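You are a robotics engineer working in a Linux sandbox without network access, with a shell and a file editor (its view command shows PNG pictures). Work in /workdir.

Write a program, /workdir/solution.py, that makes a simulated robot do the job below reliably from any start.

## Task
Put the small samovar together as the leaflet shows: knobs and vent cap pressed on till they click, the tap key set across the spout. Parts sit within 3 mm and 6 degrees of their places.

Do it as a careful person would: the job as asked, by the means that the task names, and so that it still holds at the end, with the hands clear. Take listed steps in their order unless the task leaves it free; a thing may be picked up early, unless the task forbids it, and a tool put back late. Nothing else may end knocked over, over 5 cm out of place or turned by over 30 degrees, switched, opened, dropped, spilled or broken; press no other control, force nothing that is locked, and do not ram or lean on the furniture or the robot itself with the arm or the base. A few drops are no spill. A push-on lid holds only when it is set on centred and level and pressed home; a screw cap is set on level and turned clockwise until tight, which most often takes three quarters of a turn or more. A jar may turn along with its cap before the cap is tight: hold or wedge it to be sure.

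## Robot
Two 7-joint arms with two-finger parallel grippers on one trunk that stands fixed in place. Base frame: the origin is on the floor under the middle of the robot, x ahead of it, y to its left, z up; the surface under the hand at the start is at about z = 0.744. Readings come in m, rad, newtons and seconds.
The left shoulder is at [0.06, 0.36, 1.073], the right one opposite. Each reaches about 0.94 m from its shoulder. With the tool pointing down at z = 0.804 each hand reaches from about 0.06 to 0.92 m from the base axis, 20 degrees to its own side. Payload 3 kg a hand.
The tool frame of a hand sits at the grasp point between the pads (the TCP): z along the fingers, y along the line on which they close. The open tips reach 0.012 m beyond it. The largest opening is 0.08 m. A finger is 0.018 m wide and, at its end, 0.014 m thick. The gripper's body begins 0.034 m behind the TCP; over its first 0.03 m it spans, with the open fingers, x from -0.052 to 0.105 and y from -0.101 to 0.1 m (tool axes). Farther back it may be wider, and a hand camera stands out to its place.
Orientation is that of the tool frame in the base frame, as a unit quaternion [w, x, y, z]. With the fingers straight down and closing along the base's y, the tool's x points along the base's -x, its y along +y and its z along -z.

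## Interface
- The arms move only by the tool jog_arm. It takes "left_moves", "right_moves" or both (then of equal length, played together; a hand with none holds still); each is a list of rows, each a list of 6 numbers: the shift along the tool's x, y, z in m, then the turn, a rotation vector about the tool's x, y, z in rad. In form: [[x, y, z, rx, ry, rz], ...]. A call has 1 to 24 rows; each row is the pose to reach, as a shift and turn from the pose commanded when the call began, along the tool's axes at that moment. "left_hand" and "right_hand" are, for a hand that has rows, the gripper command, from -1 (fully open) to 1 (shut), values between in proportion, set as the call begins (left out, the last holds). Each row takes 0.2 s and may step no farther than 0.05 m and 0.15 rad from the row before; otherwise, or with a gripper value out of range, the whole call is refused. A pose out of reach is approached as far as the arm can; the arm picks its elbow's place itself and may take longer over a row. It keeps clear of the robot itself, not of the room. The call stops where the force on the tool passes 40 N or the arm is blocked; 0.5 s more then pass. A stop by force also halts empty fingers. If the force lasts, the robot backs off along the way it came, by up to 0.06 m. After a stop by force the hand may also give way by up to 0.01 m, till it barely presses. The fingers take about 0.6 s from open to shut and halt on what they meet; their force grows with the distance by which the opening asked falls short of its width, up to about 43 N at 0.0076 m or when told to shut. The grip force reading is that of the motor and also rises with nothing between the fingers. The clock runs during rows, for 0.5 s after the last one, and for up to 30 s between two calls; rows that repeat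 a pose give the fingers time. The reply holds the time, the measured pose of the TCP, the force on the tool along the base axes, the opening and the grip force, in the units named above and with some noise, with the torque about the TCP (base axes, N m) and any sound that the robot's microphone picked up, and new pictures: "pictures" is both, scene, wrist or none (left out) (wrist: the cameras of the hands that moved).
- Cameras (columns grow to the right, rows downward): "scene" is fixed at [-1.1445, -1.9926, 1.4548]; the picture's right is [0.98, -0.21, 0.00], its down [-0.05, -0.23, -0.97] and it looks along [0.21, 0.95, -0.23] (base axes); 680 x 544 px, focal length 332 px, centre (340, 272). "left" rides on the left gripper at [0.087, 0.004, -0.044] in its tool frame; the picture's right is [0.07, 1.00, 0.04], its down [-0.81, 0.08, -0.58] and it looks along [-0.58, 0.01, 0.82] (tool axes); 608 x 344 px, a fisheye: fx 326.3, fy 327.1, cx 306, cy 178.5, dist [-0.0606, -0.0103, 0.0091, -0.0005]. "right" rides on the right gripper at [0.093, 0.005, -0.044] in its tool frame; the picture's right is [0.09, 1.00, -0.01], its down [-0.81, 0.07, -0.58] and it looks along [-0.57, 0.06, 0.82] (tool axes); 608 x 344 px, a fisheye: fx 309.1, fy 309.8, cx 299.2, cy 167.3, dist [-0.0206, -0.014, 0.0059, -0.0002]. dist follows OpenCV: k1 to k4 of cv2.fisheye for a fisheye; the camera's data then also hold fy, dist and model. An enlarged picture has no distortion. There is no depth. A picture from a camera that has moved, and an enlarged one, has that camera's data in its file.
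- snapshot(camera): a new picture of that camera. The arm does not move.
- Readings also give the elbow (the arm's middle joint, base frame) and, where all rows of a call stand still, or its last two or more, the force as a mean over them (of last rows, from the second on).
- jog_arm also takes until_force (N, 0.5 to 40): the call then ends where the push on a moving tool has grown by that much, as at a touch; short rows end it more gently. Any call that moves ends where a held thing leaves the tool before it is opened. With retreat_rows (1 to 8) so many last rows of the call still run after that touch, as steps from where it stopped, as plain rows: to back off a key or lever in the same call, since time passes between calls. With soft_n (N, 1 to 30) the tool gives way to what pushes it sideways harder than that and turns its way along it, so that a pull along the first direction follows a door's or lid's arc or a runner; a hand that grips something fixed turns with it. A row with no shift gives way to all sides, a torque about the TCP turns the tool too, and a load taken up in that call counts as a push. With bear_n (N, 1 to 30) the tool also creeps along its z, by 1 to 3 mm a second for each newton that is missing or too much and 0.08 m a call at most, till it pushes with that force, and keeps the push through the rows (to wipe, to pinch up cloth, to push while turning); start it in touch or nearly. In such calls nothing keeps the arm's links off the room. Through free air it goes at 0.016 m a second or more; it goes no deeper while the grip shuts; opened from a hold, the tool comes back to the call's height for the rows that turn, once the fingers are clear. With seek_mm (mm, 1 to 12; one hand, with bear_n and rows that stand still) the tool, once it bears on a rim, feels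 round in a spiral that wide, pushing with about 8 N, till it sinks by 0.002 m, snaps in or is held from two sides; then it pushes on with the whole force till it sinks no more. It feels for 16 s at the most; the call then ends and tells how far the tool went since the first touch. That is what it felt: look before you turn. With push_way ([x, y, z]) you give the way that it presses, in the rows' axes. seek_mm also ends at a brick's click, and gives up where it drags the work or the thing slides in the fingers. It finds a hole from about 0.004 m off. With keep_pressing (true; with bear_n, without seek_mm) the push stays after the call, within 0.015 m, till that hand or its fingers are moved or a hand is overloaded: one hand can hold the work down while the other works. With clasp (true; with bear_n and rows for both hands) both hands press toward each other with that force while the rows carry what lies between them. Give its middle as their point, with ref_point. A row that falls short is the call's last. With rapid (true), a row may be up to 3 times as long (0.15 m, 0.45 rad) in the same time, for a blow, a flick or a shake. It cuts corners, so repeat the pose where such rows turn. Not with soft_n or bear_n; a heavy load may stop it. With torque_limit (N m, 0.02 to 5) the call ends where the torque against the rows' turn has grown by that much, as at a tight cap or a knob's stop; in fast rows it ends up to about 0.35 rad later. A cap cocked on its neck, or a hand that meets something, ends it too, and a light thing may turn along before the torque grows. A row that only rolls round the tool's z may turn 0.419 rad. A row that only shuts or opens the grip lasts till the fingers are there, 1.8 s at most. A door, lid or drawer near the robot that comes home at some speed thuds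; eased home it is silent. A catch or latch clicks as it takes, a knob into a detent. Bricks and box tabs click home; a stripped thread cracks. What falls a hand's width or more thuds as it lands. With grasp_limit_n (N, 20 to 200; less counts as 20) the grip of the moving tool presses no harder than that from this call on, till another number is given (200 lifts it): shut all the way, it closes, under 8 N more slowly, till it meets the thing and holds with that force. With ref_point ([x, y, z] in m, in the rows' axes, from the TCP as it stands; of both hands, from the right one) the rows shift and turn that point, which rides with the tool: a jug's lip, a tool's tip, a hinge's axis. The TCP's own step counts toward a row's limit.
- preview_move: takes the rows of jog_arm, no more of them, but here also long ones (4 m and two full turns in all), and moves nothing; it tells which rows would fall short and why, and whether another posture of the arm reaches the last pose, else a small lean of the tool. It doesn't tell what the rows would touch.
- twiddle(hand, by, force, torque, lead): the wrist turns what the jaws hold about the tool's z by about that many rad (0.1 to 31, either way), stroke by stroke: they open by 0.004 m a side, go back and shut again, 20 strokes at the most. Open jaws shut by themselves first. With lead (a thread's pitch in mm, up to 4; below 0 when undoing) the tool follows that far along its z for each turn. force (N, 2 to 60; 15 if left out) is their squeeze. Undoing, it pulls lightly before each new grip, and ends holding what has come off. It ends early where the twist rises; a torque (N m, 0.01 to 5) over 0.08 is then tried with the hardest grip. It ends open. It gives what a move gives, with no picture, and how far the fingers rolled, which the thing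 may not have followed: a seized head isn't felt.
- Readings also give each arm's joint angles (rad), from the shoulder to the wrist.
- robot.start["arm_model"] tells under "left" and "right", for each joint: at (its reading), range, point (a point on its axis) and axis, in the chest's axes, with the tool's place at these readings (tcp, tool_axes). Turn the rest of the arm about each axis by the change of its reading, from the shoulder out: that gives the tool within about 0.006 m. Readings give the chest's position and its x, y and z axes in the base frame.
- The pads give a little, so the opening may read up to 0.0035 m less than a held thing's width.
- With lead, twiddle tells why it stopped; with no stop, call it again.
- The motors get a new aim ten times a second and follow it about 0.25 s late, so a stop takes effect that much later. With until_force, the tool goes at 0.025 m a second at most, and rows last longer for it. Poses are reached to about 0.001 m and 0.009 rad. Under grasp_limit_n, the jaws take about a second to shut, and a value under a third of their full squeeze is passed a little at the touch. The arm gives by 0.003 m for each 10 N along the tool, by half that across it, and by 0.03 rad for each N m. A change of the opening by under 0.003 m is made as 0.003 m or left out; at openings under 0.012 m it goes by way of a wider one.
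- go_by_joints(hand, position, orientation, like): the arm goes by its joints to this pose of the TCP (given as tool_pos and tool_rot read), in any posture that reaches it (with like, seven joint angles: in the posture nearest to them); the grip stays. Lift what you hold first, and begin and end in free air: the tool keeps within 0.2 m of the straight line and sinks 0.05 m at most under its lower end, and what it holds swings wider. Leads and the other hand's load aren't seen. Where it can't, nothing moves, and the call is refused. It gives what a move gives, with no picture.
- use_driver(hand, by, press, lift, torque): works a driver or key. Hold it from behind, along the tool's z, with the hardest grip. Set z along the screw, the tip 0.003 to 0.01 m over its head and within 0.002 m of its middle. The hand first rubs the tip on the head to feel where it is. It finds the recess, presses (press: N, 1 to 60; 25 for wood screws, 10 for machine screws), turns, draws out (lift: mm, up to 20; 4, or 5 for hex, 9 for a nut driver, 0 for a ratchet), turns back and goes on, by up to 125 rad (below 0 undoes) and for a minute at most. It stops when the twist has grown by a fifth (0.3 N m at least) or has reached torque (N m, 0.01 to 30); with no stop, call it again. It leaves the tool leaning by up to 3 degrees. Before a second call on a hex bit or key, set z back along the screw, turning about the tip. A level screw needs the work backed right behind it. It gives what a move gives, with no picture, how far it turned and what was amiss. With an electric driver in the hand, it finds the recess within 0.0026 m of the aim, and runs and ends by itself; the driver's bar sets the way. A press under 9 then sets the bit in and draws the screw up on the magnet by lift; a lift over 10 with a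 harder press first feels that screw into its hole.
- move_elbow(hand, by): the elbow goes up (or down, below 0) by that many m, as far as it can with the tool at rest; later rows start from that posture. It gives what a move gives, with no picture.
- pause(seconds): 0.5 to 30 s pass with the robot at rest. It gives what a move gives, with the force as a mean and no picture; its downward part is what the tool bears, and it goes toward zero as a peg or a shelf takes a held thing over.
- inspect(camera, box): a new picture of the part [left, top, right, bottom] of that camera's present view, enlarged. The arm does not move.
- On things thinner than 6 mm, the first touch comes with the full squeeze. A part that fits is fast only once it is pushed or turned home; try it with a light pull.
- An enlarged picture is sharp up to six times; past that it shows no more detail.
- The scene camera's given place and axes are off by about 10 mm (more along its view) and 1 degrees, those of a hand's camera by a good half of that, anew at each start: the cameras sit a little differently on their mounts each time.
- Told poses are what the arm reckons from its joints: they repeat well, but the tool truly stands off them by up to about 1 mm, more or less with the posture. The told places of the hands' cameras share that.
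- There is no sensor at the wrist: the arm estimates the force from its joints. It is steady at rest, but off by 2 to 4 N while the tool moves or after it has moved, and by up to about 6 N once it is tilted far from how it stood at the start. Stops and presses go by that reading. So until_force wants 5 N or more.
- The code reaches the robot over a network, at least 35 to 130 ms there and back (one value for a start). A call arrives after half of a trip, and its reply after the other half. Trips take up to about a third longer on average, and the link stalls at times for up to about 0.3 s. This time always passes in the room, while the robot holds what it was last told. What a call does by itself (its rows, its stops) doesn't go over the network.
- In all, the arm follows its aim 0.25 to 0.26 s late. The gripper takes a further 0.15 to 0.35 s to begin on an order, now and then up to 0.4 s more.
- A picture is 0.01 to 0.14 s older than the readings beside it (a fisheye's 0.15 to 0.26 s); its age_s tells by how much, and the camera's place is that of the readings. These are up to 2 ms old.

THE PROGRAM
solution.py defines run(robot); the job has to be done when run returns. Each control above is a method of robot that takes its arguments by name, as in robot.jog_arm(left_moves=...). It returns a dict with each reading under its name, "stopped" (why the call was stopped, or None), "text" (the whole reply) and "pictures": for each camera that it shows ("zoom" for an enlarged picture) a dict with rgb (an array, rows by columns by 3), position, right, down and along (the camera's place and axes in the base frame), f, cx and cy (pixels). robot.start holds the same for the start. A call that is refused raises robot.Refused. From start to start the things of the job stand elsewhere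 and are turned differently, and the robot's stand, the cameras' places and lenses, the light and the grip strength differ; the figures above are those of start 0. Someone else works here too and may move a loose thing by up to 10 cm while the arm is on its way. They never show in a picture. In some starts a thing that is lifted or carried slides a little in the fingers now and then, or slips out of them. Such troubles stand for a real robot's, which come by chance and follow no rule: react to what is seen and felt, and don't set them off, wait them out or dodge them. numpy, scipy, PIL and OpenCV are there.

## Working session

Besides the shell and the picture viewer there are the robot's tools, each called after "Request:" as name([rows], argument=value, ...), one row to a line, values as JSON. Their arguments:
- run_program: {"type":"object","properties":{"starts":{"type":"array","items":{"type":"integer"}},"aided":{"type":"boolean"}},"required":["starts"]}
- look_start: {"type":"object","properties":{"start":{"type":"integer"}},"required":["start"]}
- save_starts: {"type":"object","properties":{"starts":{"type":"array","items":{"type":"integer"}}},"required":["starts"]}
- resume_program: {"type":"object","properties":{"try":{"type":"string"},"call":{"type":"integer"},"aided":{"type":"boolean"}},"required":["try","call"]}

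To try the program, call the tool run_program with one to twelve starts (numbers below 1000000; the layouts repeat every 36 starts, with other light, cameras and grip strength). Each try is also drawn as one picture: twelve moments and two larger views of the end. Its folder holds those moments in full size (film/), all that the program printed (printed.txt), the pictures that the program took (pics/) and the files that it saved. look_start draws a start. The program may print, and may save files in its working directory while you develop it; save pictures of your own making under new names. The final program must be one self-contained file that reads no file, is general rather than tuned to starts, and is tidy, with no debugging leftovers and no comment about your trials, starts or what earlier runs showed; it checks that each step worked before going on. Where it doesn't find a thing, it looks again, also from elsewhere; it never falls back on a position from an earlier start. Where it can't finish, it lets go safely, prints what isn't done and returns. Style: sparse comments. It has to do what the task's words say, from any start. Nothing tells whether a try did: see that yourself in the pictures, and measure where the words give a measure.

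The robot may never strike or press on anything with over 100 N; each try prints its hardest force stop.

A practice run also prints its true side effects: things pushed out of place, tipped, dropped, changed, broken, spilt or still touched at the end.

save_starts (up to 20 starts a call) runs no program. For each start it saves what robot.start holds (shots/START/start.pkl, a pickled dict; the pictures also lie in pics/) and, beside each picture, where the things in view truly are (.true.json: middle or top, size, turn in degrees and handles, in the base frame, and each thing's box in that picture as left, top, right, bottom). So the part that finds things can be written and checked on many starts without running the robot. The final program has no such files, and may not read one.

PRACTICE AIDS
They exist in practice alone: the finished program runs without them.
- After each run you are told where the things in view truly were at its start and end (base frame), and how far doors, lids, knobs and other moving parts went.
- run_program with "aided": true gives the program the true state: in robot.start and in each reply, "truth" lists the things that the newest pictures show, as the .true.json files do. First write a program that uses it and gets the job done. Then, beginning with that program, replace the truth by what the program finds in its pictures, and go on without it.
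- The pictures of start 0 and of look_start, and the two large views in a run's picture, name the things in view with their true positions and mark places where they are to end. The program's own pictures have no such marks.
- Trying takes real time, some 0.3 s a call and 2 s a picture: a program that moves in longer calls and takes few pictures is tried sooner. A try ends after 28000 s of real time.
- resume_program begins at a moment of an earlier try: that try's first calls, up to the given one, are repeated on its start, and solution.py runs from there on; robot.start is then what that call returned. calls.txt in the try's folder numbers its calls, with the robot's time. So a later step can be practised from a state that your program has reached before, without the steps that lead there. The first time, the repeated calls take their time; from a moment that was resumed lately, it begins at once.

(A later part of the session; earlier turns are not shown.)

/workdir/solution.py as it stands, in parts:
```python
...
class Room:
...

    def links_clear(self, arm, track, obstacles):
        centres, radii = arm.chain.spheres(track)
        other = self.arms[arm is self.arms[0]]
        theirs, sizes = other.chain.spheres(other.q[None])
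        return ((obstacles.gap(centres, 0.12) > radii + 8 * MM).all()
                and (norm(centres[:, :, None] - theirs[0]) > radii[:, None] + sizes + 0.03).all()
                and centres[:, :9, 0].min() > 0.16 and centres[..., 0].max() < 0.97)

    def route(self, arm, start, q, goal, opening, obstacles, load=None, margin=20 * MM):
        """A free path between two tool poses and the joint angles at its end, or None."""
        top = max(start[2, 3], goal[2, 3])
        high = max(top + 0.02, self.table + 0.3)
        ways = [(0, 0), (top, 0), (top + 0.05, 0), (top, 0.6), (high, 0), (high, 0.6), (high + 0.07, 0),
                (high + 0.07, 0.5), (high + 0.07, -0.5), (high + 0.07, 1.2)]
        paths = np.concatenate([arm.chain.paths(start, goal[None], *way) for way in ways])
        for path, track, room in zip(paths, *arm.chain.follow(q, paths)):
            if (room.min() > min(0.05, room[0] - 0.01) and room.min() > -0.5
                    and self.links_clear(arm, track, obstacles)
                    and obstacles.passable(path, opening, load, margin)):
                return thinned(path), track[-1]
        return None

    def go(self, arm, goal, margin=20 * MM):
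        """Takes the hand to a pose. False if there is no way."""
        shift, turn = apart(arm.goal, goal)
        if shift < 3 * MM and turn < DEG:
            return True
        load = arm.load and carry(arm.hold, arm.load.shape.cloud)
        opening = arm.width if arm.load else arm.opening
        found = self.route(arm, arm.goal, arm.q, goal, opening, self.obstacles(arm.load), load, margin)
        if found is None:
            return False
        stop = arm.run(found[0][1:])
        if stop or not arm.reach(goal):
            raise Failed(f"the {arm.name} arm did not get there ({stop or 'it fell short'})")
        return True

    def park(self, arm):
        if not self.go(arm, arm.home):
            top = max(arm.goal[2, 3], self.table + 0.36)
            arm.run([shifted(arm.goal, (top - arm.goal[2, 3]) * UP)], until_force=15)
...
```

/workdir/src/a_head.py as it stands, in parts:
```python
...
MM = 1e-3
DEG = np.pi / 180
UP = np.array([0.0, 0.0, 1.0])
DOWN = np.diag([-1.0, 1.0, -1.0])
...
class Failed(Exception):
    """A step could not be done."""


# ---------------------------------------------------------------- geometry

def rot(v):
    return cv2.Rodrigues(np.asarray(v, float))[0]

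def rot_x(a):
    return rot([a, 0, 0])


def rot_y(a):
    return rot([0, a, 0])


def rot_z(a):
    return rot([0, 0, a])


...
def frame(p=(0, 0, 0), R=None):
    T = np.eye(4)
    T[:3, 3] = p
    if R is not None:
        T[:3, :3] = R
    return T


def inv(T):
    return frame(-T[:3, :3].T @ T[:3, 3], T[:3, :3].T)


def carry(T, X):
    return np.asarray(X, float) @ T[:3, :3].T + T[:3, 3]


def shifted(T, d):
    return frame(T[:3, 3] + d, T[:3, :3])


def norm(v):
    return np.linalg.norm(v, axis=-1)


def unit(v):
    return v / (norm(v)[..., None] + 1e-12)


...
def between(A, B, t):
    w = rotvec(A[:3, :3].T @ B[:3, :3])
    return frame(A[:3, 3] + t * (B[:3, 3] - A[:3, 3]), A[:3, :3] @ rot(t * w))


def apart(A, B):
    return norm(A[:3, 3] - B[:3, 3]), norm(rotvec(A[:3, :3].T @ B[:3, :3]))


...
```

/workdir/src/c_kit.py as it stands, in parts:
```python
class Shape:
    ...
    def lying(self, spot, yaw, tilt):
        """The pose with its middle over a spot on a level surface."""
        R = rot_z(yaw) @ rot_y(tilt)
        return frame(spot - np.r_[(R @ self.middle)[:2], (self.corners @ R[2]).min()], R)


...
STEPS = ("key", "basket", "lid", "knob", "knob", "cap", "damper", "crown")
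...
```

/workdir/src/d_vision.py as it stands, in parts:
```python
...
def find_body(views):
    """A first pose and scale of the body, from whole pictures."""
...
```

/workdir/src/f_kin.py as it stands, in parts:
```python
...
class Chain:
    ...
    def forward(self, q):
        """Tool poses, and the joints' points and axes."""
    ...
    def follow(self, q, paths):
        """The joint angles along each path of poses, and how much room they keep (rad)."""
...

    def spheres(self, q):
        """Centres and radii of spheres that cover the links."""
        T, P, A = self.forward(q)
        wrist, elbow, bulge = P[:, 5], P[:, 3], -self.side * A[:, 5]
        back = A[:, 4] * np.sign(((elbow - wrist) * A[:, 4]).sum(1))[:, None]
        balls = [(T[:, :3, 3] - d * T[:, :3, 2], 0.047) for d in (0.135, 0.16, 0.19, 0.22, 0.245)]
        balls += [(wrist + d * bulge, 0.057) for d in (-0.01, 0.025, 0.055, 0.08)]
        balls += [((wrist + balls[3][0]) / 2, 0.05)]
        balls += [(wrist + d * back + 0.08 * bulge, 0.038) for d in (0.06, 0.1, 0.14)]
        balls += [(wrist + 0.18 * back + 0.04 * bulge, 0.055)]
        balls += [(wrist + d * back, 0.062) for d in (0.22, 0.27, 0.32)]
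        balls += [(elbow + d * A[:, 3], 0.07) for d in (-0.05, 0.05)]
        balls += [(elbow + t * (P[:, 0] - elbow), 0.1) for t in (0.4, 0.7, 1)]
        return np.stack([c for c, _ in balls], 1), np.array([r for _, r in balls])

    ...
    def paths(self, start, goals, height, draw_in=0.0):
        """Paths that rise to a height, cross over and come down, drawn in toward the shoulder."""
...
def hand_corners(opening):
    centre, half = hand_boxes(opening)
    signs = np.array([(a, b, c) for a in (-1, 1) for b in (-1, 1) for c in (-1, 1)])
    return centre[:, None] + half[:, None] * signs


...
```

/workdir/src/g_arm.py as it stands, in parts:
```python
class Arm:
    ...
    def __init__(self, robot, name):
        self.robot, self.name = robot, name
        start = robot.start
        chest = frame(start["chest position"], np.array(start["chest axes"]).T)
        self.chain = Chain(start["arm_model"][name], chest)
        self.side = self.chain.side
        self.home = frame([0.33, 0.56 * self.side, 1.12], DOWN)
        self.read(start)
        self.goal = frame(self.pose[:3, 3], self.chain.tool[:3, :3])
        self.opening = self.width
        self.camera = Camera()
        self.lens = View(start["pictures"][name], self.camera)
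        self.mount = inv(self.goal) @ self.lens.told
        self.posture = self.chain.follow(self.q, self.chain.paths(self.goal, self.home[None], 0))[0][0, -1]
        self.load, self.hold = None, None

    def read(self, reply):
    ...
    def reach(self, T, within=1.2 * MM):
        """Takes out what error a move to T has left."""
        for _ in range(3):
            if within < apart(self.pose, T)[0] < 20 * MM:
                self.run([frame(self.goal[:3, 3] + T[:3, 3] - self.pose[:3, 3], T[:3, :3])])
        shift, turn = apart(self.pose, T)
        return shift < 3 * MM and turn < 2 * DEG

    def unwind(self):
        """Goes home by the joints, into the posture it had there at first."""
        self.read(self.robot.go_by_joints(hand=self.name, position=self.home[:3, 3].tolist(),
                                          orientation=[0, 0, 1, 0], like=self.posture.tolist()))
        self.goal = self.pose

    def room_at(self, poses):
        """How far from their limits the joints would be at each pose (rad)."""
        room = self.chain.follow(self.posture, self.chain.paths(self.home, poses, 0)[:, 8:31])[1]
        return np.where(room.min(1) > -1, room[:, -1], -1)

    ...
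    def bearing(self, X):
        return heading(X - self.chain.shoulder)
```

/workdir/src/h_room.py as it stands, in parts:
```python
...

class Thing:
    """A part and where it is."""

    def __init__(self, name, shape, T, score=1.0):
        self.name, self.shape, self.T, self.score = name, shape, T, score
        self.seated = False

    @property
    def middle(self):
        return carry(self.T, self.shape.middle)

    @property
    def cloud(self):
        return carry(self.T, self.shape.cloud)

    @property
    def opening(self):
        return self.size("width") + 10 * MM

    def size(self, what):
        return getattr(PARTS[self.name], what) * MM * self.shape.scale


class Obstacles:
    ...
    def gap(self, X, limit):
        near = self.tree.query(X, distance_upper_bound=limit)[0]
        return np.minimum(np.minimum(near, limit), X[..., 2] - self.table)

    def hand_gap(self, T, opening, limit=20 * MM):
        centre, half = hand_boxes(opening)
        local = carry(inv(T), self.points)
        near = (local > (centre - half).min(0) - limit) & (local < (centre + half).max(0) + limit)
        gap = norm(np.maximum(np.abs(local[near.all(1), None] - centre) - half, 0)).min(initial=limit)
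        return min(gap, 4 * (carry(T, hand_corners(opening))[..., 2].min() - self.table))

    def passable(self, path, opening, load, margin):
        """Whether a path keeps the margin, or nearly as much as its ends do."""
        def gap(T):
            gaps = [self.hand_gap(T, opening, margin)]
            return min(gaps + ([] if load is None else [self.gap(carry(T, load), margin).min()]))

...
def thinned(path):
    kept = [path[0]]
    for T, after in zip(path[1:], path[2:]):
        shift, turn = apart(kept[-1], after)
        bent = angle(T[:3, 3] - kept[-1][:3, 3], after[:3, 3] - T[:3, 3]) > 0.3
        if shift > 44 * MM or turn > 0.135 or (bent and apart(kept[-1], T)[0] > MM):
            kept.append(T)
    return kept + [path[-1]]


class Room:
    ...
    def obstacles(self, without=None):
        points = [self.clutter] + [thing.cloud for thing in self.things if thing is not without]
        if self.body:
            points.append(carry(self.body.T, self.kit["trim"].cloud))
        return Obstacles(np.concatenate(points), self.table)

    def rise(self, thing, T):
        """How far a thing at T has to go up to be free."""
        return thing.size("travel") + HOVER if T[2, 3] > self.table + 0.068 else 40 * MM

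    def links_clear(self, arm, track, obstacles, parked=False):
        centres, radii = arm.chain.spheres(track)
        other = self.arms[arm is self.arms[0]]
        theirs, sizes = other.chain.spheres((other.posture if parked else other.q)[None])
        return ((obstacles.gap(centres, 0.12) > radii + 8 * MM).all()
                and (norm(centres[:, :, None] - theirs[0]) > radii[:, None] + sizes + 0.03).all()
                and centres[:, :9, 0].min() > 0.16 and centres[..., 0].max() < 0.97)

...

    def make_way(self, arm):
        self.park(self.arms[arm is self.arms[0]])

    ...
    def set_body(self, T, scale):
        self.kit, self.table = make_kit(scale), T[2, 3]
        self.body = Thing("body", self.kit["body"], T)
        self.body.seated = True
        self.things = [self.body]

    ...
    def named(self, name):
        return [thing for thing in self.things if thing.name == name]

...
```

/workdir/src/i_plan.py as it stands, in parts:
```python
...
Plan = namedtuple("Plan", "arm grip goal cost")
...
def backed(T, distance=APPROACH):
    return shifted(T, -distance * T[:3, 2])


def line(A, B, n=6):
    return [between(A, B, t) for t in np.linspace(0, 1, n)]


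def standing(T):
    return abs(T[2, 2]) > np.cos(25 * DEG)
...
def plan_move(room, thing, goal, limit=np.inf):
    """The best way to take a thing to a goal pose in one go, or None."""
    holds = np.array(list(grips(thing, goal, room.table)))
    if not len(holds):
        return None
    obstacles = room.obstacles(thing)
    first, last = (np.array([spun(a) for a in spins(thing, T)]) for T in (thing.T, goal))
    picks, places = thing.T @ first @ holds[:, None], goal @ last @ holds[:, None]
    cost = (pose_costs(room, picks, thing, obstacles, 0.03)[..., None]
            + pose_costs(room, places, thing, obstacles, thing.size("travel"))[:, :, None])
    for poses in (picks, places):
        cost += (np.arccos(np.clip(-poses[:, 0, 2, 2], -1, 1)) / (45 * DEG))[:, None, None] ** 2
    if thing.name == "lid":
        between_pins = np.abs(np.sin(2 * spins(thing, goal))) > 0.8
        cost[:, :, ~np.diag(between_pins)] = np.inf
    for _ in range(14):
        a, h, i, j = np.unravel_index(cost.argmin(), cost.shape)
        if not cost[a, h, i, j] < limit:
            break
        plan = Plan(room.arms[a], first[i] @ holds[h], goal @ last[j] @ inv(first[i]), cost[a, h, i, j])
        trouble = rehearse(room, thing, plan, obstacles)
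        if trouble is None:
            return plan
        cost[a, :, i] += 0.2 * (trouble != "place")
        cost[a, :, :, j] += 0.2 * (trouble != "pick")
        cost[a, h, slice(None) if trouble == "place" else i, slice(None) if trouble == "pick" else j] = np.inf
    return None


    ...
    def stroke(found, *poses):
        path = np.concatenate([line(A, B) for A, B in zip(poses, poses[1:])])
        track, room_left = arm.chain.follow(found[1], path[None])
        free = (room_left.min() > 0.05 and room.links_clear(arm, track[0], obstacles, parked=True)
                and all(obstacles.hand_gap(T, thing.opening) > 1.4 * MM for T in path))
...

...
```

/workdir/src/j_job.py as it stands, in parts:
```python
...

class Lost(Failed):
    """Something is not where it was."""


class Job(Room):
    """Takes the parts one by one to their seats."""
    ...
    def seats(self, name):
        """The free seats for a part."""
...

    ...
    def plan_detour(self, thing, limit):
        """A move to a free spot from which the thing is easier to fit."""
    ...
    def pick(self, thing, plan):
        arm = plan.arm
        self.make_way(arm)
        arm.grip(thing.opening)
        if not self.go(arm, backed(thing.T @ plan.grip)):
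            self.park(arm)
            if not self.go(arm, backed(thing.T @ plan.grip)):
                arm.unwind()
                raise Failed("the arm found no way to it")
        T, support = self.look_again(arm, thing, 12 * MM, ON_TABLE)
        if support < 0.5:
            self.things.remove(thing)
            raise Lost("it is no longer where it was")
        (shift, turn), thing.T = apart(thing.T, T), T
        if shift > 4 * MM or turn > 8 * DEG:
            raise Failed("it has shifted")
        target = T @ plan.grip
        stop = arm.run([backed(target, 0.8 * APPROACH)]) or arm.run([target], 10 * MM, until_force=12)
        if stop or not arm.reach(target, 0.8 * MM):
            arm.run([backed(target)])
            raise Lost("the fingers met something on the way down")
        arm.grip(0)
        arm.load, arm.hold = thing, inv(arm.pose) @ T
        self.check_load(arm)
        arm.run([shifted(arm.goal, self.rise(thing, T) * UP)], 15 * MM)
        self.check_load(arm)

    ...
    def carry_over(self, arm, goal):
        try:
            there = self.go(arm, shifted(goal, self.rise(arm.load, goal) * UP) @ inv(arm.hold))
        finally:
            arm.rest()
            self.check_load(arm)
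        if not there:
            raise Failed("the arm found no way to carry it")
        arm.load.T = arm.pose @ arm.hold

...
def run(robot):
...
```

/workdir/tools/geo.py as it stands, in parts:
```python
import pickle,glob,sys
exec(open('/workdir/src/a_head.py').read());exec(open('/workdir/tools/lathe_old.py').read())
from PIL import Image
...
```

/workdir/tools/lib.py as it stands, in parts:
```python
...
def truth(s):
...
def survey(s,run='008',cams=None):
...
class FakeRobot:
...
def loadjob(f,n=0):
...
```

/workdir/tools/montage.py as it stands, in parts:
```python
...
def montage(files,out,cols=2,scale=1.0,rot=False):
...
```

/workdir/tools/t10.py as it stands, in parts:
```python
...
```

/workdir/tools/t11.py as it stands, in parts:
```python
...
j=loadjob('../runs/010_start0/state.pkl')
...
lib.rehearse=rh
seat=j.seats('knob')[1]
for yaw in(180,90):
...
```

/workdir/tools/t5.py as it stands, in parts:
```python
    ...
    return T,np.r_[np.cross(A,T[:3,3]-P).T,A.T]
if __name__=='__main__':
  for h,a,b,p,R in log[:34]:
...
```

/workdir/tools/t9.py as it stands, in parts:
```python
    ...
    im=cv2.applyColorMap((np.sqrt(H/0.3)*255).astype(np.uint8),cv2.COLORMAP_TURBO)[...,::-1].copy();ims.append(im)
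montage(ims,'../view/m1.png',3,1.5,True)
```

```bash
cd /workdir/tools && python - <<'E'
s=open('t11.py').read()
s=s[:s.index("seat=j.seats")]+'''
for t in j.named('knob'):
    print(t.middle,[ (lambda p:p and p.cost)(plan_move(j,t,s)) for s in j.seats('knob')])
    p=plan_move(j,t,t.shape.lying(np.array([0.5,0.15,j.table]),np.pi,np.pi/2));print(p and p.cost)
    p=j.plan_detour(t,np.inf);print(p and p.goal[:3,3])
'''
exec(s)
E
```

```text
pick right 18.9 [ 0.0278  0.0827 -0.      2.8169] [ 1.5032 -0.6996  0.      1.1352] True [2. 0. 0. 0.]
[ 0.7888 -0.4205  0.7528] [None, None]
pick right 5.2 [ 0.0278  0.0827 -0.     -0.3247] [ 0.      0.0873 -0.     -0.    ] True [ 5.2 20.  20.  20. ]
pick right 7.9 [ 0.0278  0.0827 -0.      2.8169] [ 0.      0.0873 -0.      3.1416] True [ 5.2 20.  20.  20. ]
None
None right 4.9 [-0.     -0.6109  0.      3.1416] [ 0.5512 -0.7859  0.      0.6116] True [ 2.5  7.5 12.5 15.9]
pick right 5.1 [ 0.0278  0.0827 -0.     -0.3247] [ 0.      0.0873 -0.     -0.    ] True [ 5.2 20.  20.  20. ]
pick right 8.1 [ 0.0278  0.0827 -0.      2.8169] [ 0.      0.0873 -0.      3.1416] True [ 5.2 20.  20.  20. ]
None right 4.2 [-0.5554 -0.5554  0.      2.3562] [ 0.451  -0.643   0.      0.6116] True [ 2.4  7.4 12.4 15.8]
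pick right 5.5 [ 0.0278  0.0827 -0.     -0.3247] [ 0.0617  0.0617 -0.     -0.7854] True [ 5.2 20.  20.  20. ]
pick right 7.5 [ 0.0278  0.0827 -0.      2.8169] [ 0.0617  0.0617 -0.      2.3562] True [ 5.2 20.  20.  20. ]
None right 4.0 [ 0.3085 -0.3085  0.      0.7854] [ 1.1301  0.0997 -0.     -1.4828] True [ 3.2  7.8 12.6 15.8]
pick right 5.0 [ 0.0278  0.0827 -0.     -0.3247] [-0.0617  0.0617  0.      0.7854] True [ 5.2 20.  20.  20. ]
pick right 9.3 [ 0.0278  0.0827 -0.      2.8169] [-0.0617  0.0617  0.      3.927 ] True [ 5.2 20.  20.  20. ]
None right 3.8 [-0.7854  0.      0.      1.5708] [ 0.451  -0.643   0.      0.6116] True [ 2.4  7.4 12.4 15.8]
pick right 6.9 [ 0.0278  0.0827 -0.      2.8169] [ 0.0873 -0.      0.      1.5708] True [ 5.2 20.  20.  20. ]
None right 4.1 [ 0.4363  0.     -0.      1.5708] [ 1.1301  0.0997 -0.     -1.4828] True [ 3.2  7.8 12.6 15.8]
pick right 5.2 [ 0.0278  0.0827 -0.     -0.3247] [-0.0873  0.      0.      1.5708] True [ 5.2 20.  20.  20. ]
None right 4.8 [-0.     -0.7854  0.      3.1416] [ 0.451  -0.643   0.      0.6116] True [ 2.4  7.4 12.4 15.8]
pick right 5.2 [ 0.0278  0.0827 -0.     -0.3247] [ 0.      0.0873 -0.     -0.    ] True [ 5.2 20.  20.  20. ]
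pick right 8.0 [ 0.0278  0.0827 -0.      2.8169] [ 0.      0.0873 -0.      3.1416] True [ 5.2 20.  20.  20. ]
None right 4.2 [-0.5554 -0.5554  0.      2.3562] [ 0.451  -0.643   0.      0.6116] True [ 2.4  7.4 12.4 15.8]
pick right 5.5 [ 0.0278  0.0827 -0.     -0.3247] [ 0.0617  0.0617 -0.     -0.7854] True [ 5.2 20.  20.  20. ]
pick right 7.4 [ 0.0278  0.0827 -0.      2.8169] [ 0.0617  0.0617 -0.      2.3562] True [ 5.2 20.  20.  20. ]
None right 4.0 [ 0.3085 -0.3085  0.      0.7854] [ 1.1301  0.0997 -0.     -1.4828] True [ 3.2  7.8 12.6 15.8]
pick right 5.0 [ 0.0278  0.0827 -0.     -0.3247] [-0.0617  0.0617  0.      0.7854] True [ 5.2 20.  20.  20. ]
pick right 8.9 [ 0.0278  0.0827 -0.      2.8169] [-0.0617  0.0617  0.      3.927 ] True [ 5.2 20.  20.  20. ]
pick right 3.8 [-0.7854  0.      0.      1.5708] [ 0.451  -0.643   0.      0.6116] True [ 2.4  7.4 12.4 15.8]
None right 4.0 [-0.6109  0.      0.      1.5708] [ 0.5512 -0.7859  0.      0.6116] True [ 2.5  7.5 12.5 15.9]
pick right 6.8 [ 0.0278  0.0827 -0.      2.8169] [ 0.0873 -0.      0.      1.5708] True [ 5.2 20.  20.  20. ]
None right 4.1 [ 0.4363  0.     -0.      1.5708] [ 1.1301  0.0997 -0.     -1.4828] True [ 3.2  7.8 12.6 15.8]
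pick right 5.2 [ 0.0278  0.0827 -0.     -0.3247] [-0.0873  0.      0.      1.5708] True [ 5.2 20.  20.  20. ]
None right 5.3 [-0.     -0.4363  0.      3.1416] [ 1.1301  0.0997 -0.      1.6588] True [ 3.2  7.8 12.6 15.8]
pick right 5.1 [ 0.0278  0.0827 -0.     -0.3247] [ 0.      0.0873 -0.     -0.    ] True [ 5.2 20.  20.  20. ]
pick right 8.2 [ 0.0278  0.0827 -0.      2.8169] [ 0.      0.0873 -0.      3.1416] True [ 5.2 20.  20.  20. ]
None right 4.3 [-0.5554 -0.5554  0.      2.3562] [ 0.451  -0.643   0.      0.6116] True [ 2.4  7.4 12.4 15.8]
pick right 5.4 [ 0.0278  0.0827 -0.     -0.3247] [ 0.0617  0.0617 -0.     -0.7854] True [ 5.2 20.  20.  20. ]
pick right 7.5 [ 0.0278  0.0827 -0.      2.8169] [ 0.0617  0.0617 -0.      2.3562] True [ 5.2 20.  20.  20. ]
None right 5.4 [ 0.1851 -0.1851  0.      0.7854] [ 1.1868 -0.5523  0.     -2.0064] True [ 2.4  7.4 12.4 19.1]
pick right 5.0 [ 0.0278  0.0827 -0.     -0.3247] [-0.0617  0.0617  0.      0.7854] True [ 5.2 20.  20.  20. ]
pick right 11.9 [ 0.0278  0.0827 -0.      2.8169] [-0.0617  0.0617  0.      3.927 ] True [ 5.2 20.  20.  20. ]
None right 3.9 [-0.7854  0.      0.      1.5708] [ 0.451  -0.643   0.      0.6116] True [ 2.4  7.4 12.4 15.8]
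pick right 6.9 [ 0.0278  0.0827 -0.      2.8169] [ 0.0873 -0.      0.      1.5708] True [ 5.2 20.  20.  20. ]
None right 4.2 [ 0.4363  0.     -0.      1.5708] [ 1.1301  0.0997 -0.     -1.4828] True [ 3.2  7.8 12.6 15.8]
pick right 5.2 [ 0.0278  0.0827 -0.     -0.3247] [-0.0873  0.      0.      1.5708] True [ 5.2 20.  20.  20. ]
None right 4.9 [ 0.     -0.4363  0.     -0.    ] [ 1.1301  0.0997 -0.     -1.4828] True [ 3.2  7.8 12.6 15.8]
pick right 5.1 [ 0.0278  0.0827 -0.     -0.3247] [ 0.      0.0873 -0.     -0.    ] True [ 5.2 20.  20.  20. ]
pick right 8.3 [ 0.0278  0.0827 -0.      2.8169] [ 0.      0.0873 -0.      3.1416] True [ 5.2 20.  20.  20. ]
None right 4.4 [-0.5554 -0.5554  0.      2.3562] [ 0.451  -0.643   0.      0.6116] True [ 2.4  7.4 12.4 15.8]
pick right 5.4 [ 0.0278  0.0827 -0.     -0.3247] [ 0.0617  0.0617 -0.     -0.7854] True [ 5.2 20.  20.  20. ]
pick right 9.0 [ 0.0278  0.0827 -0.      2.8169] [ 0.0617  0.0617 -0.      2.3562] True [5.2 7.4 7.6 8.2]
None right 5.1 [ 0.3085 -0.3085  0.      0.7854] [ 1.1301  0.0997 -0.     -1.4828] True [ 3.2  7.8 12.6 15.8]
pick right 5.3 [ 0.0278  0.0827 -0.     -0.3247] [-0.0617  0.0617  0.      0.7854] True [ 5.2 11.3 11.  11. ]
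pick right 11.4 [ 0.0278  0.0827 -0.      2.8169] [-0.0617  0.0617  0.      3.927 ] True [ 5.2 11.3 11.  11. ]
None right 3.9 [-0.7854  0.      0.      1.5708] [ 0.451  -0.643   0.      0.6116] True [ 2.4  7.4 12.4 15.8]
pick right 6.9 [ 0.0278  0.0827 -0.      2.8169] [ 0.0873 -0.      0.      1.5708] True [ 5.2 20.  20.  20. ]
None right 4.8 [ 0.4363 -0.      0.     -1.5708] [ 1.1301  0.0997 -0.      1.6588] True [ 3.2  7.8 12.6 15.8]
pick right 5.3 [ 0.0278  0.0827 -0.     -0.3247] [-0.0873  0.      0.      1.5708] True [ 5.2 20.  20.  20. ]
None right 4.5 [ 0.     -0.4363  0.     -0.    ] [ 1.1301  0.0997 -0.     -1.4828] True [ 3.2  7.8 12.6 15.8]
pick right 5.2 [ 0.0278  0.0827 -0.     -0.3247] [ 0.      0.0873 -0.     -0.    ] True [ 5.2 20.  20.  20. ]
pick right 7.9 [ 0.0278  0.0827 -0.      2.8169] [ 0.      0.0873 -0.      3.1416] True [ 5.2 20.  20.  20. ]
None right 4.1 [-0.5554 -0.5554  0.      2.3562] [ 0.451  -0.643   0.      0.6116] True [ 2.4  7.4 12.4 15.8]
pick right 5.7 [ 0.0278  0.0827 -0.     -0.3247] [ 0.0617  0.0617 -0.     -0.7854] True [ 5.2 20.  20.  20. ]
pick right 7.3 [ 0.0278  0.0827 -0.      2.8169] [ 0.0617  0.0617 -0.      2.3562] True [ 5.2 20.  20.  20. ]
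None right 4.0 [ 0.3085 -0.3085  0.      0.7854] [ 1.1301  0.0997 -0.     -1.4828] True [ 3.2  7.8 12.6 15.8]
pick right 5.0 [ 0.0278  0.0827 -0.     -0.3247] [-0.0617  0.0617  0.      0.7854] True [ 5.2 20.  20.  20. ]
pick right 8.7 [ 0.0278  0.0827 -0.      2.8169] [-0.0617  0.0617  0.      3.927 ] True [ 5.2 20.  20.  20. ]
pick right 5.2 [-0.4363  0.      0.      1.5708] [ 1.1301  0.0997 -0.      1.6588] True [ 3.2  7.8 12.6 15.8]
None right 6.2 [-0.2618  0.      0.      1.5708] [ 1.1868 -0.5523  0.      1.1352] True [2.4 5.7 6.1 8.9]
pick right 6.8 [ 0.0278  0.0827 -0.      2.8169] [ 0.0873 -0.      0.      1.5708] True [ 5.2 20.  20.  20. ]
None right 4.1 [ 0.4363  0.     -0.      1.5708] [ 1.1301  0.0997 -0.     -1.4828] True [ 3.2  7.8 12.6 15.8]
pick right 5.1 [ 0.0278  0.0827 -0.     -0.3247] [-0.0873  0.      0.      1.5708] True [ 5.2 20.  20.  20. ]
None right 4.1 [ 0.     -0.4363  0.     -0.    ] [ 1.1301  0.0997 -0.     -1.4828] True [ 3.2  7.8 12.6 15.8]
pick right 5.1 [ 0.0278  0.0827 -0.     -0.3247] [ 0.      0.0873 -0.     -0.    ] True [ 5.2 20.  20.  20. ]
pick right 8.1 [ 0.0278  0.0827 -0.      2.8169] [ 0.      0.0873 -0.      3.1416] True [ 5.2 20.  20.  20. ]
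None right 4.3 [-0.5554 -0.5554  0.      2.3562] [ 0.451  -0.643   0.      0.6116] True [ 2.4  7.4 12.4 15.8]
pick right 5.5 [ 0.0278  0.0827 -0.     -0.3247] [ 0.0617  0.0617 -0.     -0.7854] True [ 5.2 20.  20.  20. ]
pick right 7.5 [ 0.0278  0.0827 -0.      2.8169] [ 0.0617  0.0617 -0.      2.3562] True [ 5.2 20.  20.  20. ]
None right 4.0 [ 0.3085 -0.3085  0.      0.7854] [ 1.1301  0.0997 -0.     -1.4828] True [ 3.2  7.8 12.6 15.8]
pick right 5.0 [ 0.0278  0.0827 -0.     -0.3247] [-0.0617  0.0617  0.      0.7854] True [ 5.2 20.  20.  20. ]
pick right 9.1 [ 0.0278  0.0827 -0.      2.8169] [-0.0617  0.0617  0.      3.927 ] True [ 5.2 20.  20.  20. ]
None right 3.9 [-0.6109  0.      0.      1.5708] [ 0.5512 -0.7859  0.      0.6116] True [ 2.5  7.5 12.5 15.9]
pick right 6.9 [ 0.0278  0.0827 -0.      2.8169] [ 0.0873 -0.      0.      1.5708] True [ 5.2 20.  20.  20. ]
None right 4.2 [ 0.4363  0.     -0.      1.5708] [ 1.1301  0.0997 -0.     -1.4828] True [ 3.2  7.8 12.6 15.8]
pick right 5.2 [ 0.0278  0.0827 -0.     -0.3247] [-0.0873  0.      0.      1.5708] True [ 5.2 20.  20.  20. ]
None
None right 5.9 [ 0.0544 -0.2561  0.      0.2094] [ 1.1868 -0.5523  0.     -2.0064] True [ 2.4  7.4 12.4 19.1]
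None right 6.6 [ 0.0544 -0.2561  0.      0.2094] [-1.2297 -0.4486  0.      1.9206] True [2.5 5.9 7.2 9.3]
[ 0.5472 -0.2526  0.7528] [np.float64(5.926433570119995), np.float64(6.619446166196099)]
None right 0.8 [-0.0181  0.0854  0.      0.2094] [ 0.      0.0873 -0.     -0.    ] True [ 5.2 20.  20.  20. ]
0.7539328904534649
None right 4.9 [-0.     -0.6109  0.      3.1416] [ 0.5512 -0.7859  0.      0.6116] True [ 2.5  7.5 12.5 15.9]
None right 0.7 [-0.0181  0.0854  0.      0.2094] [ 0.      0.0873 -0.     -0.    ] True [ 5.2 20.  20.  20. ]
[ 0.5087 -0.002   0.7528]
```

```bash
cd /workdir && python - <<'E'
s=open('src/f_kin.py').read()
s=s.replace('''    def spheres(self, q):''','''    def swung(self, q, by):
        """The posture with the same tool pose and the elbow swung round the line to the wrist."""
        T = self.forward(q[None])[0]
        for _ in range(20):
            _, P, A = (x[0] for x in self.forward(q[None]))
            free = np.linalg.svd(np.c_[np.cross(A, T[0, :3, 3] - P), A].T)[2][-1]
            round_line = np.cross(unit(P[5] - P[0]), P[3] - P[0])
            rate = free[:3] @ np.cross(A[:3], P[3] - P[:3]) @ round_line / (round_line @ round_line)
            q = self.follow(q + free * by / 20 / rate, T[None])[0][0, 0]
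        return q

    def spheres(self, q):''')
open('src/f_kin.py','w').write(s)
E
cd tools && cat > t11.py <<'E'
from lib import *
j=loadjob('../runs/010_start0/state.pkl');a=j.arms[1]
for sw in(-0.9,-0.5,0,0.5,0.9):
    q=a.chain.swung(a.posture,sw);print(sw,q.round(2),a.chain.forward(q[None])[1][0,3].round(2))
    for p in([0.79,-0.42,0.75],[0.6,0.1,0.75]):
        tr,room=a.chain.follow(q,a.chain.paths(a.home,frame(p,DOWN)[None],0));T,P,A=a.chain.forward(tr[0,-1:])
        print('     ',tr[0,-1].round(2),'elbow',P[0,3].round(2),'wrist',P[0,5].round(3),'bulge',(P[0,5]+0.08*A[0,5]).round(3),room.min().round(2))
E
python t11.py
```

```text
-0.9 [-1.34 -0.85  0.56  2.57  0.42  1.36 -1.04] [ 0.06 -0.16  1.33]
      [-2.78 -1.16  2.52  1.29  0.73  0.93 -0.42] elbow [ 0.37 -0.29  1.14] wrist [ 0.71  -0.384  0.957] bulge [ 0.742 -0.311  0.957] 0.08
      [-1.73 -1.32  2.14  1.39  1.18  1.08  0.19] elbow [ 0.18 -0.06  1.11] wrist [0.514 0.083 0.957] bulge [0.498 0.162 0.957] 0.32
-0.5 [-0.83 -0.72  0.16  2.59  0.11  1.26 -0.74] [-0.03 -0.24  1.36]
      [-0.34  1.06  0.34  1.31 -0.41  0.84  0.12] elbow [ 0.37 -0.44  1.16] wrist [ 0.703 -0.43   0.957] bulge [ 0.693 -0.351  0.957] 0.44
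      [ 0.21  1.1   0.64  1.42 -0.76  0.87  1.09] elbow [ 0.35 -0.25  1.16] wrist [0.559 0.022 0.957] bulge [0.488 0.059 0.957] -1.0
0 [-0.13 -0.78 -0.41  2.58 -0.3   1.31 -0.35] [-0.11 -0.37  1.35]
      [ 0.09  1.04 -0.23  1.32  0.27  0.81 -0.22] elbow [ 0.37 -0.35  1.16] wrist [ 0.704 -0.401  0.957] bulge [ 0.721 -0.323  0.957] 0.45
      [ 0.61  0.95  0.11  1.46 -0.14  0.73  0.78] elbow [ 0.3  -0.18  1.19] wrist [0.538 0.038 0.957] bulge [0.481 0.095 0.957] 0.27
0.5 [ 0.38 -1.04 -0.76  2.54 -0.64  1.51 -0.02] [-0.14 -0.5   1.28]
      [ 2.58 -1.18 -2.46  1.28 -0.8   0.95  0.28] elbow [ 0.36 -0.48  1.13] wrist [ 0.705 -0.444  0.957] bulge [ 0.683 -0.368  0.957] 0.28
      [ 1.06  1.02 -0.44  1.44  0.53  0.8   0.43] elbow [ 0.24 -0.11  1.17] wrist [0.52  0.064 0.957] bulge [0.487 0.137 0.957] 0.29
0.9 [ 0.68 -1.32 -0.86  2.5  -0.84  1.75  0.2 ] [-0.13 -0.59  1.2 ]
      [ 2.39 -1.44 -2.03  1.25 -1.28  1.19  0.4 ] elbow [ 0.34 -0.52  1.08] wrist [ 0.709 -0.454  0.957] bulge [ 0.678 -0.381  0.957] 0.29
      [ 3.24 -1.2  -2.32  1.41 -0.97  0.97  1.16] elbow [ 0.37 -0.27  1.14] wrist [0.565 0.019 0.957] bulge [0.492 0.051 0.957] -0.38
```

```bash
cd /workdir && python - <<'E'
s=open('src/h_room.py').read()
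a=s.index("    def links_clear");b=s.index("    def make_way")
s=s[:a]+'''    def links_clear(self, arm, track, obstacles):
        centres, radii = arm.chain.spheres(track)
        other = self.arms[arm is self.arms[0]]
        theirs, sizes = other.chain.spheres(other.posture[None])
        return ((obstacles.gap(centres, 0.12) > radii + 8 * MM).all()
                and (norm(centres[:, :, None] - theirs[0]) > radii[:, None] + sizes + 0.03).all()
                and centres[:, :9, 0].min() > 0.16 and centres[..., 0].max() < 0.97)

    def route(self, arm, start, q, poses, opening, obstacles, load=None, margin=20 * MM, swings=(0,)):
        """A free way to the first of the poses, from which the arm can go straight on through the others."""
        top = max(start[2, 3], poses[0][2, 3])
        high = max(top + 0.02, self.table + 0.3)
        ways = [(0, 0), (top, 0), (top + 0.05, 0), (top, 0.6), (high, 0), (high, 0.6), (high + 0.07, 0),
                (high + 0.07, 0.5), (high + 0.07, -0.5), (high + 0.07, 1.2)]
        paths = np.concatenate([arm.chain.paths(start, poses[0][None], *way) for way in ways])
        onward = np.tile(stroke(*poses), (len(ways), 1, 1, 1))
        out, back = paths[:, :-8], np.concatenate([paths[:, -9:], onward], 1)
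        tracks, room = arm.chain.follow(q, out)
        good = (room.min(1) > np.clip(room[:, 0] - 0.01, -0.3, 0.05))
        for swing in swings:
            if not good.any():
                break
            chosen = np.flatnonzero(good)
            turned = np.array([arm.chain.swung(q, swing) if swing else q for q in tracks[chosen, -1]])
            for k, like, track, room in zip(chosen, turned, *arm.chain.follow(turned, back[chosen])):
                if room.min() > 0.05 and self.links_clear(arm, track, obstacles):
                    good[k] = (self.links_clear(arm, tracks[k], obstacles)
                               and obstacles.passable(paths[k], opening, load, margin))
                    if good[k]:
                        return Route(paths[k], like if swing else None, track[-1])
        return None

    def go(self, arm, *poses, margin=20 * MM):
        """Takes the hand to the first of the poses. False if there is no way."""
        shift, turn = apart(arm.goal, poses[0])
        if shift < 3 * MM and turn < DEG and len(poses) == 1:
            return True
        load = arm.load and carry(arm.hold, arm.load.shape.cloud)
        route = self.route(arm, arm.goal, arm.q, poses, arm.width, self.obstacles(arm.load), load, margin,
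                           SWINGS if len(poses) > 1 else (0,))
        if route is None:
            return False
        if route.swing is None:
            stop = arm.run(thinned(route.path))
        else:
            stop = (arm.run(thinned(route.path[:-8])) or arm.take_posture(arm.goal, route.swing)
                    or arm.run(thinned(route.path[-9:])))
        if stop or not arm.reach(poses[0]):
            raise Lost(f"the {arm.name} arm did not get there: {stop or 'it fell short'}")
        return True

    def park(self, arm):
        if not self.go(arm, arm.home):
            top = max(arm.goal[2, 3], self.table + 0.36)
            arm.run([shifted(arm.goal, (top - arm.goal[2, 3]) * UP)], until_force=15)
            self.go(arm, arm.home)
        if np.abs(arm.q - arm.posture).max() > 0.4 or apart(arm.pose, arm.home)[0] > 0.02:
            arm.take_posture(arm.home, arm.posture)

'''+s[b:]
s=s.replace("    return kept + [path[-1]]\n","    return kept[1:] + [path[-1]]\n\n\ndef stroke(*poses):\n    return np.array([poses[0]] + [between(A, B, k / 5) for A, B in zip(poses, poses[1:]) for k in range(1, 6)])\n")
s=s.replace("class Thing:","Route = namedtuple(\"Route\", \"path swing end\")\nSWINGS = (0, 0.5, -0.5, 1.0, -1.0)\n\n\nclass Thing:")
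open('src/h_room.py','w').write(s)

s=open('src/g_arm.py').read()
a=s.index("    def unwind");b=s.index("    def room_at")
s=s[:a]+'''    def take_posture(self, T, q):
        x, y, z, w = Rotation.from_matrix(T[:3, :3]).as_quat().tolist()
        try:
            reply = self.robot.go_by_joints(hand=self.name, position=T[:3, 3].tolist(),
                                            orientation=[w, x, y, z], like=q.tolist())
        except self.robot.Refused as refusal:
            return str(refusal)
        self.read(reply)
        self.goal = self.pose if reply["stopped"] else T
        return reply["stopped"]

'''+s[b:]
s=s.replace('''        self.posture = self.chain.follow(self.q, self.chain.paths(self.goal, self.home[None], 0))[0][0, -1]
''','''        q = self.q * [0, 1, 0, 1, 0, 1, 1]
        q[0] = self.bearing(self.home[:3, 3]) * self.chain.axes[0, 2]
        path = self.chain.paths(self.chain.forward(q[None])[0][0], self.home[None], 0)
        self.posture = self.chain.follow(q, path)[0][0, -1]
''')
open('src/g_arm.py','w').write(s)

s=open('src/f_kin.py').read()
s=s.replace("for _ in range(20):","for _ in range(8):").replace("by / 20 / rate","np.clip(by / 8 / rate, -0.4, 0.4)")
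open('src/f_kin.py','w').write(s)

s=open('src/i_plan.py').read()
s=s.replace('''def line(A, B, n=6):
    return [between(A, B, t) for t in np.linspace(0, 1, n)]


''','')
a=s.index("    for _ in range(14):")
s=s[:a]+'''    best = None
    for _ in range(14):
        a, h, i, j = np.unravel_index(cost.argmin(), cost.shape)
        if not cost[a, h, i, j] < (best.cost if best else limit):
            break
        plan = Plan(room.arms[a], first[i] @ holds[h], goal @ last[j] @ inv(first[i]), cost[a, h, i, j])
        picking, placing = rehearse(room, thing, plan, obstacles)
        if plan.cost + picking + placing < (best.cost if best else limit):
            best = plan._replace(cost=plan.cost + picking + placing)
        cost[a, h, i, j] = np.inf
        cost[a, h, i] += picking
        cost[a, :, i] += 0.3 * bool(picking)
        cost[a, :, :, j] += 0.6 * bool(placing)
    return best


def pick_poses(room, thing, plan):
    pick = thing.T @ plan.grip
    return backed(pick), pick, shifted(pick, room.rise(thing, thing.T) * UP)


def place_poses(room, thing, goal, grip):
    place = goal @ grip
    return shifted(place, room.rise(thing, goal) * UP), place, backed(place)


def rehearse(room, thing, plan, obstacles):
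    """The added costs of getting to the thing and of carrying it on."""
    arm = plan.arm
    picking, placing = pick_poses(room, thing, plan), place_poses(room, thing, plan.goal, plan.grip)

    def roomy(poses):
        return all(obstacles.hand_gap(T, thing.opening) > 1.4 * MM for T in stroke(*poses))

    there = roomy(picking) and room.route(arm, arm.home, arm.posture, picking, thing.opening, obstacles,
                                          swings=SWINGS)
    if not there:
        return np.inf, 0
    load = carry(inv(plan.grip), thing.shape.cloud)
    on = roomy(placing) and room.route(arm, picking[-1], there.end, placing, thing.size("width"), obstacles,
                                       load, swings=SWINGS)
    return 1.5 * (there.swing is not None), 1.5 * (on.swing is not None) if on else np.inf


'''
open('src/i_plan.py','w').write(s)

s=open('src/j_job.py').read()
s=s.replace('''class Lost(Failed):
    """Something is not where it was."""


''','')
s=s.replace('''        if not self.go(arm, backed(thing.T @ plan.grip)):
            self.park(arm)
            if not self.go(arm, backed(thing.T @ plan.grip)):
                arm.unwind()
''','''        if not self.go(arm, *pick_poses(self, thing, plan)):
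            self.park(arm)
            if not self.go(arm, *pick_poses(self, thing, plan)):
''')
s=s.replace("self.go(arm, shifted(goal, self.rise(arm.load, goal) * UP) @ inv(arm.hold))","self.go(arm, *place_poses(self, arm.load, goal, inv(arm.hold)))")
open('src/j_job.py','w').write(s)
s=open('src/a_head.py').read()
s=s.replace('''    """A step could not be done."""

''','''    """A step could not be done."""


class Lost(Failed):
    """Something is not where it was."""

''')
open('src/a_head.py','w').write(s)
E
cd tools && mkdir -p states && cat > mkstates.py <<'E'
from lib import *
NAME={'trefoil tap key':'key','charcoal basket':'basket','samovar lid ring':'lid','chimney damper':'damper','pierced crown':'crown','black lid knob':'knob','copper vent cap':'cap'}
for s in range(12):
    j=Job(FakeRobot(s));cams={a.name:a.camera for a in j.arms};V=survey(s,cams=cams)
    if s==0:
        for n,c in pickle.load(open('../runs/010_start0/state.pkl','rb'))['cams'].items():cams[n].error=c
    T,sc=find_body(V);j.set_body(T,sc)
    for t in truth(s):
        if t['name'] in NAME:
            n=NAME[t['name']];j.things.append(Thing(n,j.kit[n],j.kit[n].lying(np.r_[t['centre'][:2],j.table],(t['yaw']-(0 if n=='knob' else 90))*DEG,t['tilt']*DEG)))
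    j.survey(V);os.makedirs(f'states/{s}',exist_ok=True)
    pickle.dump(dict(things=[(t.name,t.T) for t in j.things],scale=sc,cams={a.name:a.camera.error for a in j.arms},clutter=j.clutter,spots=j.spots),open(f'states/{s}/state.pkl','wb'))
E
export OMP_NUM_THREADS=1; python mkstates.py; (python t10.py states/{0,1,2,3,4,5}/state.pkl > /tmp/a & python t10.py states/{6,7,8,9,10,11}/state.pkl > /tmp/b; wait); cat /tmp/a /tmp/b
```

```text
0 key r 0.7 (20/20) 0s | basket r 0.6 (10/10) 1s | lid r 1.0 (10/10) 1s | knob r 5.8 (15/75) 3s | knob none 46s | cap r 1.6 (10/10) 1s | damper r 0.2 (0/0) 1s | crown r 0.0 (0/0) 1s
1 key r 0.5 (20/20) 0s | basket l 0.6 (10/10) 1s | lid l 1.0 (10/10) 1s | knob r 4.1 (25/65) 3s | knob r 4.3 (25/65) 1s | cap l 1.6 (10/10) 1s | damper l 0.1 (0/0) 1s | crown r 0.4 (20/20) 1s
2 key r 2.9 (20/20) 0s | basket l 0.6 (10/10) 1s | lid l 1.0 (10/10) 1s | knob l 3.9 (25/65) 3s | knob r 7.2 (15/75) 1s | cap l 2.0 (0/0) 1s | damper r 0.2 (0/0) 1s | crown r 0.3 (10/10) 1s
3 key r 1.0 (20/20) 0s | basket l 0.6 (10/10) 1s | lid l 2.1 (10/10) 1s | knob r 9.1 (15/75) detour 0.5 r 4.8 (25/65) 7s | knob none detour 1.4 r 5.1 (25/65) 3s | cap r 1.4 (10/10) 1s | damper none 9s | crown l 0.1 (10/10) 1s
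4 key none 3s | basket r 0.6 (10/10) 1s | lid l 0.6 (0/0) 1s | knob l 3.6 (45/45) 3s | knob r 4.2 (25/65) 1s | cap r 1.6 (0/0) 1s | damper r 0.2 (10/10) 1s | crown l 0.0 (0/0) 1s
5 key r 1.2 (20/20) 0s | basket r 0.6 (10/10) 1s | lid l 0.5 (0/0) 1s | knob r 3.7 (25/65) 3s | knob none 27s | cap l 1.8 (10/10) 1s | damper l 0.1 (0/0) 1s | crown l 0.0 (0/0) 1s
6 key none 3s | basket r 0.6 (10/10) 1s | lid r 0.8 (10/10) 1s | knob l 5.2 (25/65) 3s | knob none detour 0.7 r 4.7 (25/65) 2s | cap 0s | damper r 0.2 (0/0) 1s | crown r 0.0 (0/0) 1s
7 key r 0.8 (20/20) 0s | basket r 1.0 (20/20) 1s | lid l 1.5 (10/10) 1s | knob l 4.4 (25/65) 3s | knob none 31s | cap l 1.5 (10/10) 1s | damper l 0.1 (0/0) 1s | crown r 0.6 (20/20) 1s
8 key r 2.5 (30/30) 0s | basket r 0.6 (10/10) 1s | lid l 0.5 (0/0) 1s | knob l 4.5 (45/45) 4s | knob none detour 0.9 l 5.1 (25/65) 3s | cap l 1.4 (10/10) 1s | damper l 0.1 (0/0) 1s | crown r 0.4 (20/20) 1s
9 key l 0.5 (20/20) 0s | basket r 0.6 (10/10) 1s | lid l 2.1 (20/20) 1s | knob l 4.2 (25/65) 3s | knob r 5.5 (35/55) 1s | cap l 1.8 (0/0) 1s | damper r 0.3 (10/10) 1s | crown r 0.1 (10/10) 1s
10 key r 6.4 (10/10) 0s | basket l 0.6 (10/10) 1s | lid l 0.7 (0/0) 1s | knob r 4.1 (45/45) 3s | knob none detour 0.1 l 7.2 (15/75) 3s | cap l 1.8 (10/10) 1s | damper r 0.2 (0/0) 1s | crown r 0.0 (0/0) 1s
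11 key r 4.2 (10/10) 1s | basket r 0.6 (10/10) 1s | lid l 1.5 (0/0) 1s | knob l 4.0 (25/65) 3s | knob none detour 2.9 l 5.7 (45/45) 3s | cap r 2.2 (20/20) 1s | damper r 0.2 (0/0) 1s | crown r 0.0 (0/0) 1s
```

```bash
cd /workdir/tools && cat > t12.py <<'E'
from lib import *
def top(j,extra=()):
    im=np.full((400,620,3),255,np.uint8)
    def px(X):return np.c_[310-X[:,1]*500,400-(X[:,0]-0.3)*500].astype(int)
    P=j.obstacles().points;P=P[np.argsort(P[:,2])]
    col=cv2.applyColorMap((np.sqrt(np.clip((P[:,2]-j.table)/0.3,0,1))*255).astype(np.uint8),cv2.COLORMAP_TURBO)[:,0,::-1]
    for p,c in zip(px(P),col):cv2.circle(im,tuple(p),1,c.tolist(),-1)
    for t in j.things:
        if t.name in('knob','key'):
            d=t.T[:3,2 if t.name=='knob' else 1];a,b=px(np.array([t.middle,t.middle+0.04*d]));cv2.line(im,tuple(a),tuple(b),(0,0,0),1)
        cv2.putText(im,t.name,tuple(px(t.middle[None])[0]+[5,14]),0,0.35,(0,0,0))
    return im
if __name__=='__main__':
  ims=[]
  for s,n,k in[(0,'knob',1),(3,'damper',0),(4,'key',0),(5,'knob',1),(6,'key',0),(7,'knob',1)]:
    j=loadjob(f'states/{s}/state.pkl');ims.append(top(j))
    for m in STEPS[:STEPS.index(n)]:
        t=[t for t in j.named(m) if not t.seated][0];t.T=j.seats(m)[0];t.seated=True
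    t=sorted(j.named(n),key=lambda t:t.middle[0])[k];ob=j.obstacles(t);tips=hand_corners(0)[:2].reshape(-1,3);C=[]
    for lean in(range(-60,41,10) if n!='knob' else list(range(-135,-44,15))+list(range(45,136,15))):
        for sp in range(0,360,{'knob':180,'key':90}.get(n,15)):
            for roll in(0,-12,12):
                G=backed(frame(t.size('grip')*UP,rot_z(sp*DEG)@rot_y(-lean*DEG)@DOWN@rot_x(roll*DEG)),3*MM)
                G=shifted(G,max(0,t.size('floor')-carry(G,tips)[:,2].min())*UP);P=t.T@G
                P=shifted(P,max(0,j.table+0.0013-carry(P,hand_corners(t.opening)[:8])[...,2].min())*UP)
                if P[2,2]<-0.4 and ob.hand_gap(P,t.opening)>0.002:C.append((lean,sp,roll,P))
    print(s,n,t.middle,len(C))
    for a in j.arms:
        if not C:break
        P=np.array([c[3] for c in C]);tr,room=a.chain.follow(a.posture,a.chain.paths(a.home,P,0));res=[]
        for c,q,r in zip(C,tr[:,-1],room):
            if r[-1]<0:continue
            for sw in SWINGS:
                q2=a.chain.swung(q,sw) if sw else q;ce,ra=a.chain.spheres(q2[None]);g=(ob.gap(ce,0.2)-ra).min()
                if min((q2-a.chain.low).min(),(a.chain.high-q2).min())>0:res.append((round(g*1000),c[0],c[1],c[2],sw))
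        print('  ',a.name,sorted(res)[::-1][:2],'| no roll',sorted(r for r in res if r[3]==0)[::-1][:3],'| no swing',sorted(r for r in res if r[3]==0==r[4])[::-1][:2])
  montage(ims,'../view/m1.png',3,0.85)
E
OMP_NUM_THREADS=1 python t12.py
```

```text
0 knob [ 0.789  -0.421   0.7524] 12
   left [] | no roll [] | no swing []
   right [(63, 105, 0, 12, 1.0), (62, -105, 180, -12, 1.0)] | no roll [(39, 105, 0, 0, 1.0), (38, -105, 180, 0, 1.0), (31, 105, 0, 0, 0.5)] | no swing [(21, 105, 0, 0, 0), (20, -105, 180, 0, 0)]
3 damper [ 0.883  -0.102   0.7613] 17
   left [] | no roll [] | no swing []
   right [] | no roll [] | no swing []
4 key [ 0.875  -0.176   0.7741] 120
   left [] | no roll [] | no swing []
   right [(100, 30, 0, 12, 0.5), (100, 30, 0, 12, 0)] | no roll [(100, 30, 0, 0, 1.0), (100, 30, 0, 0, 0.5), (100, 30, 0, 0, 0)] | no swing [(100, 30, 0, 0, 0), (100, 20, 270, 0, 0)]
5 knob [ 0.674  -0.095   0.7621] 0
6 key [ 0.852  -0.205   0.7589] 22
   left [] | no roll [] | no swing []
   right [] | no roll [] | no swing []
7 knob [ 0.666  -0.13    0.7547] 22
   left [(90, 90, 0, 0, 1.0), (90, -90, 180, 0, 1.0)] | no roll [(90, 90, 0, 0, 1.0), (90, -90, 180, 0, 1.0), (87, 90, 0, 0, 0.5)] | no swing [(80, 75, 0, 0, 0), (73, 90, 0, 0, 0)]
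   right [(91, 90, 0, 12, 1.0), (91, 90, 0, 12, 0.5)] | no roll [(90, 90, 0, 0, 1.0), (90, 90, 0, 0, 0.5), (90, 90, 0, 0, 0)] | no swing [(90, 90, 0, 0, 0), (90, -90, 180, 0, 0)]
```

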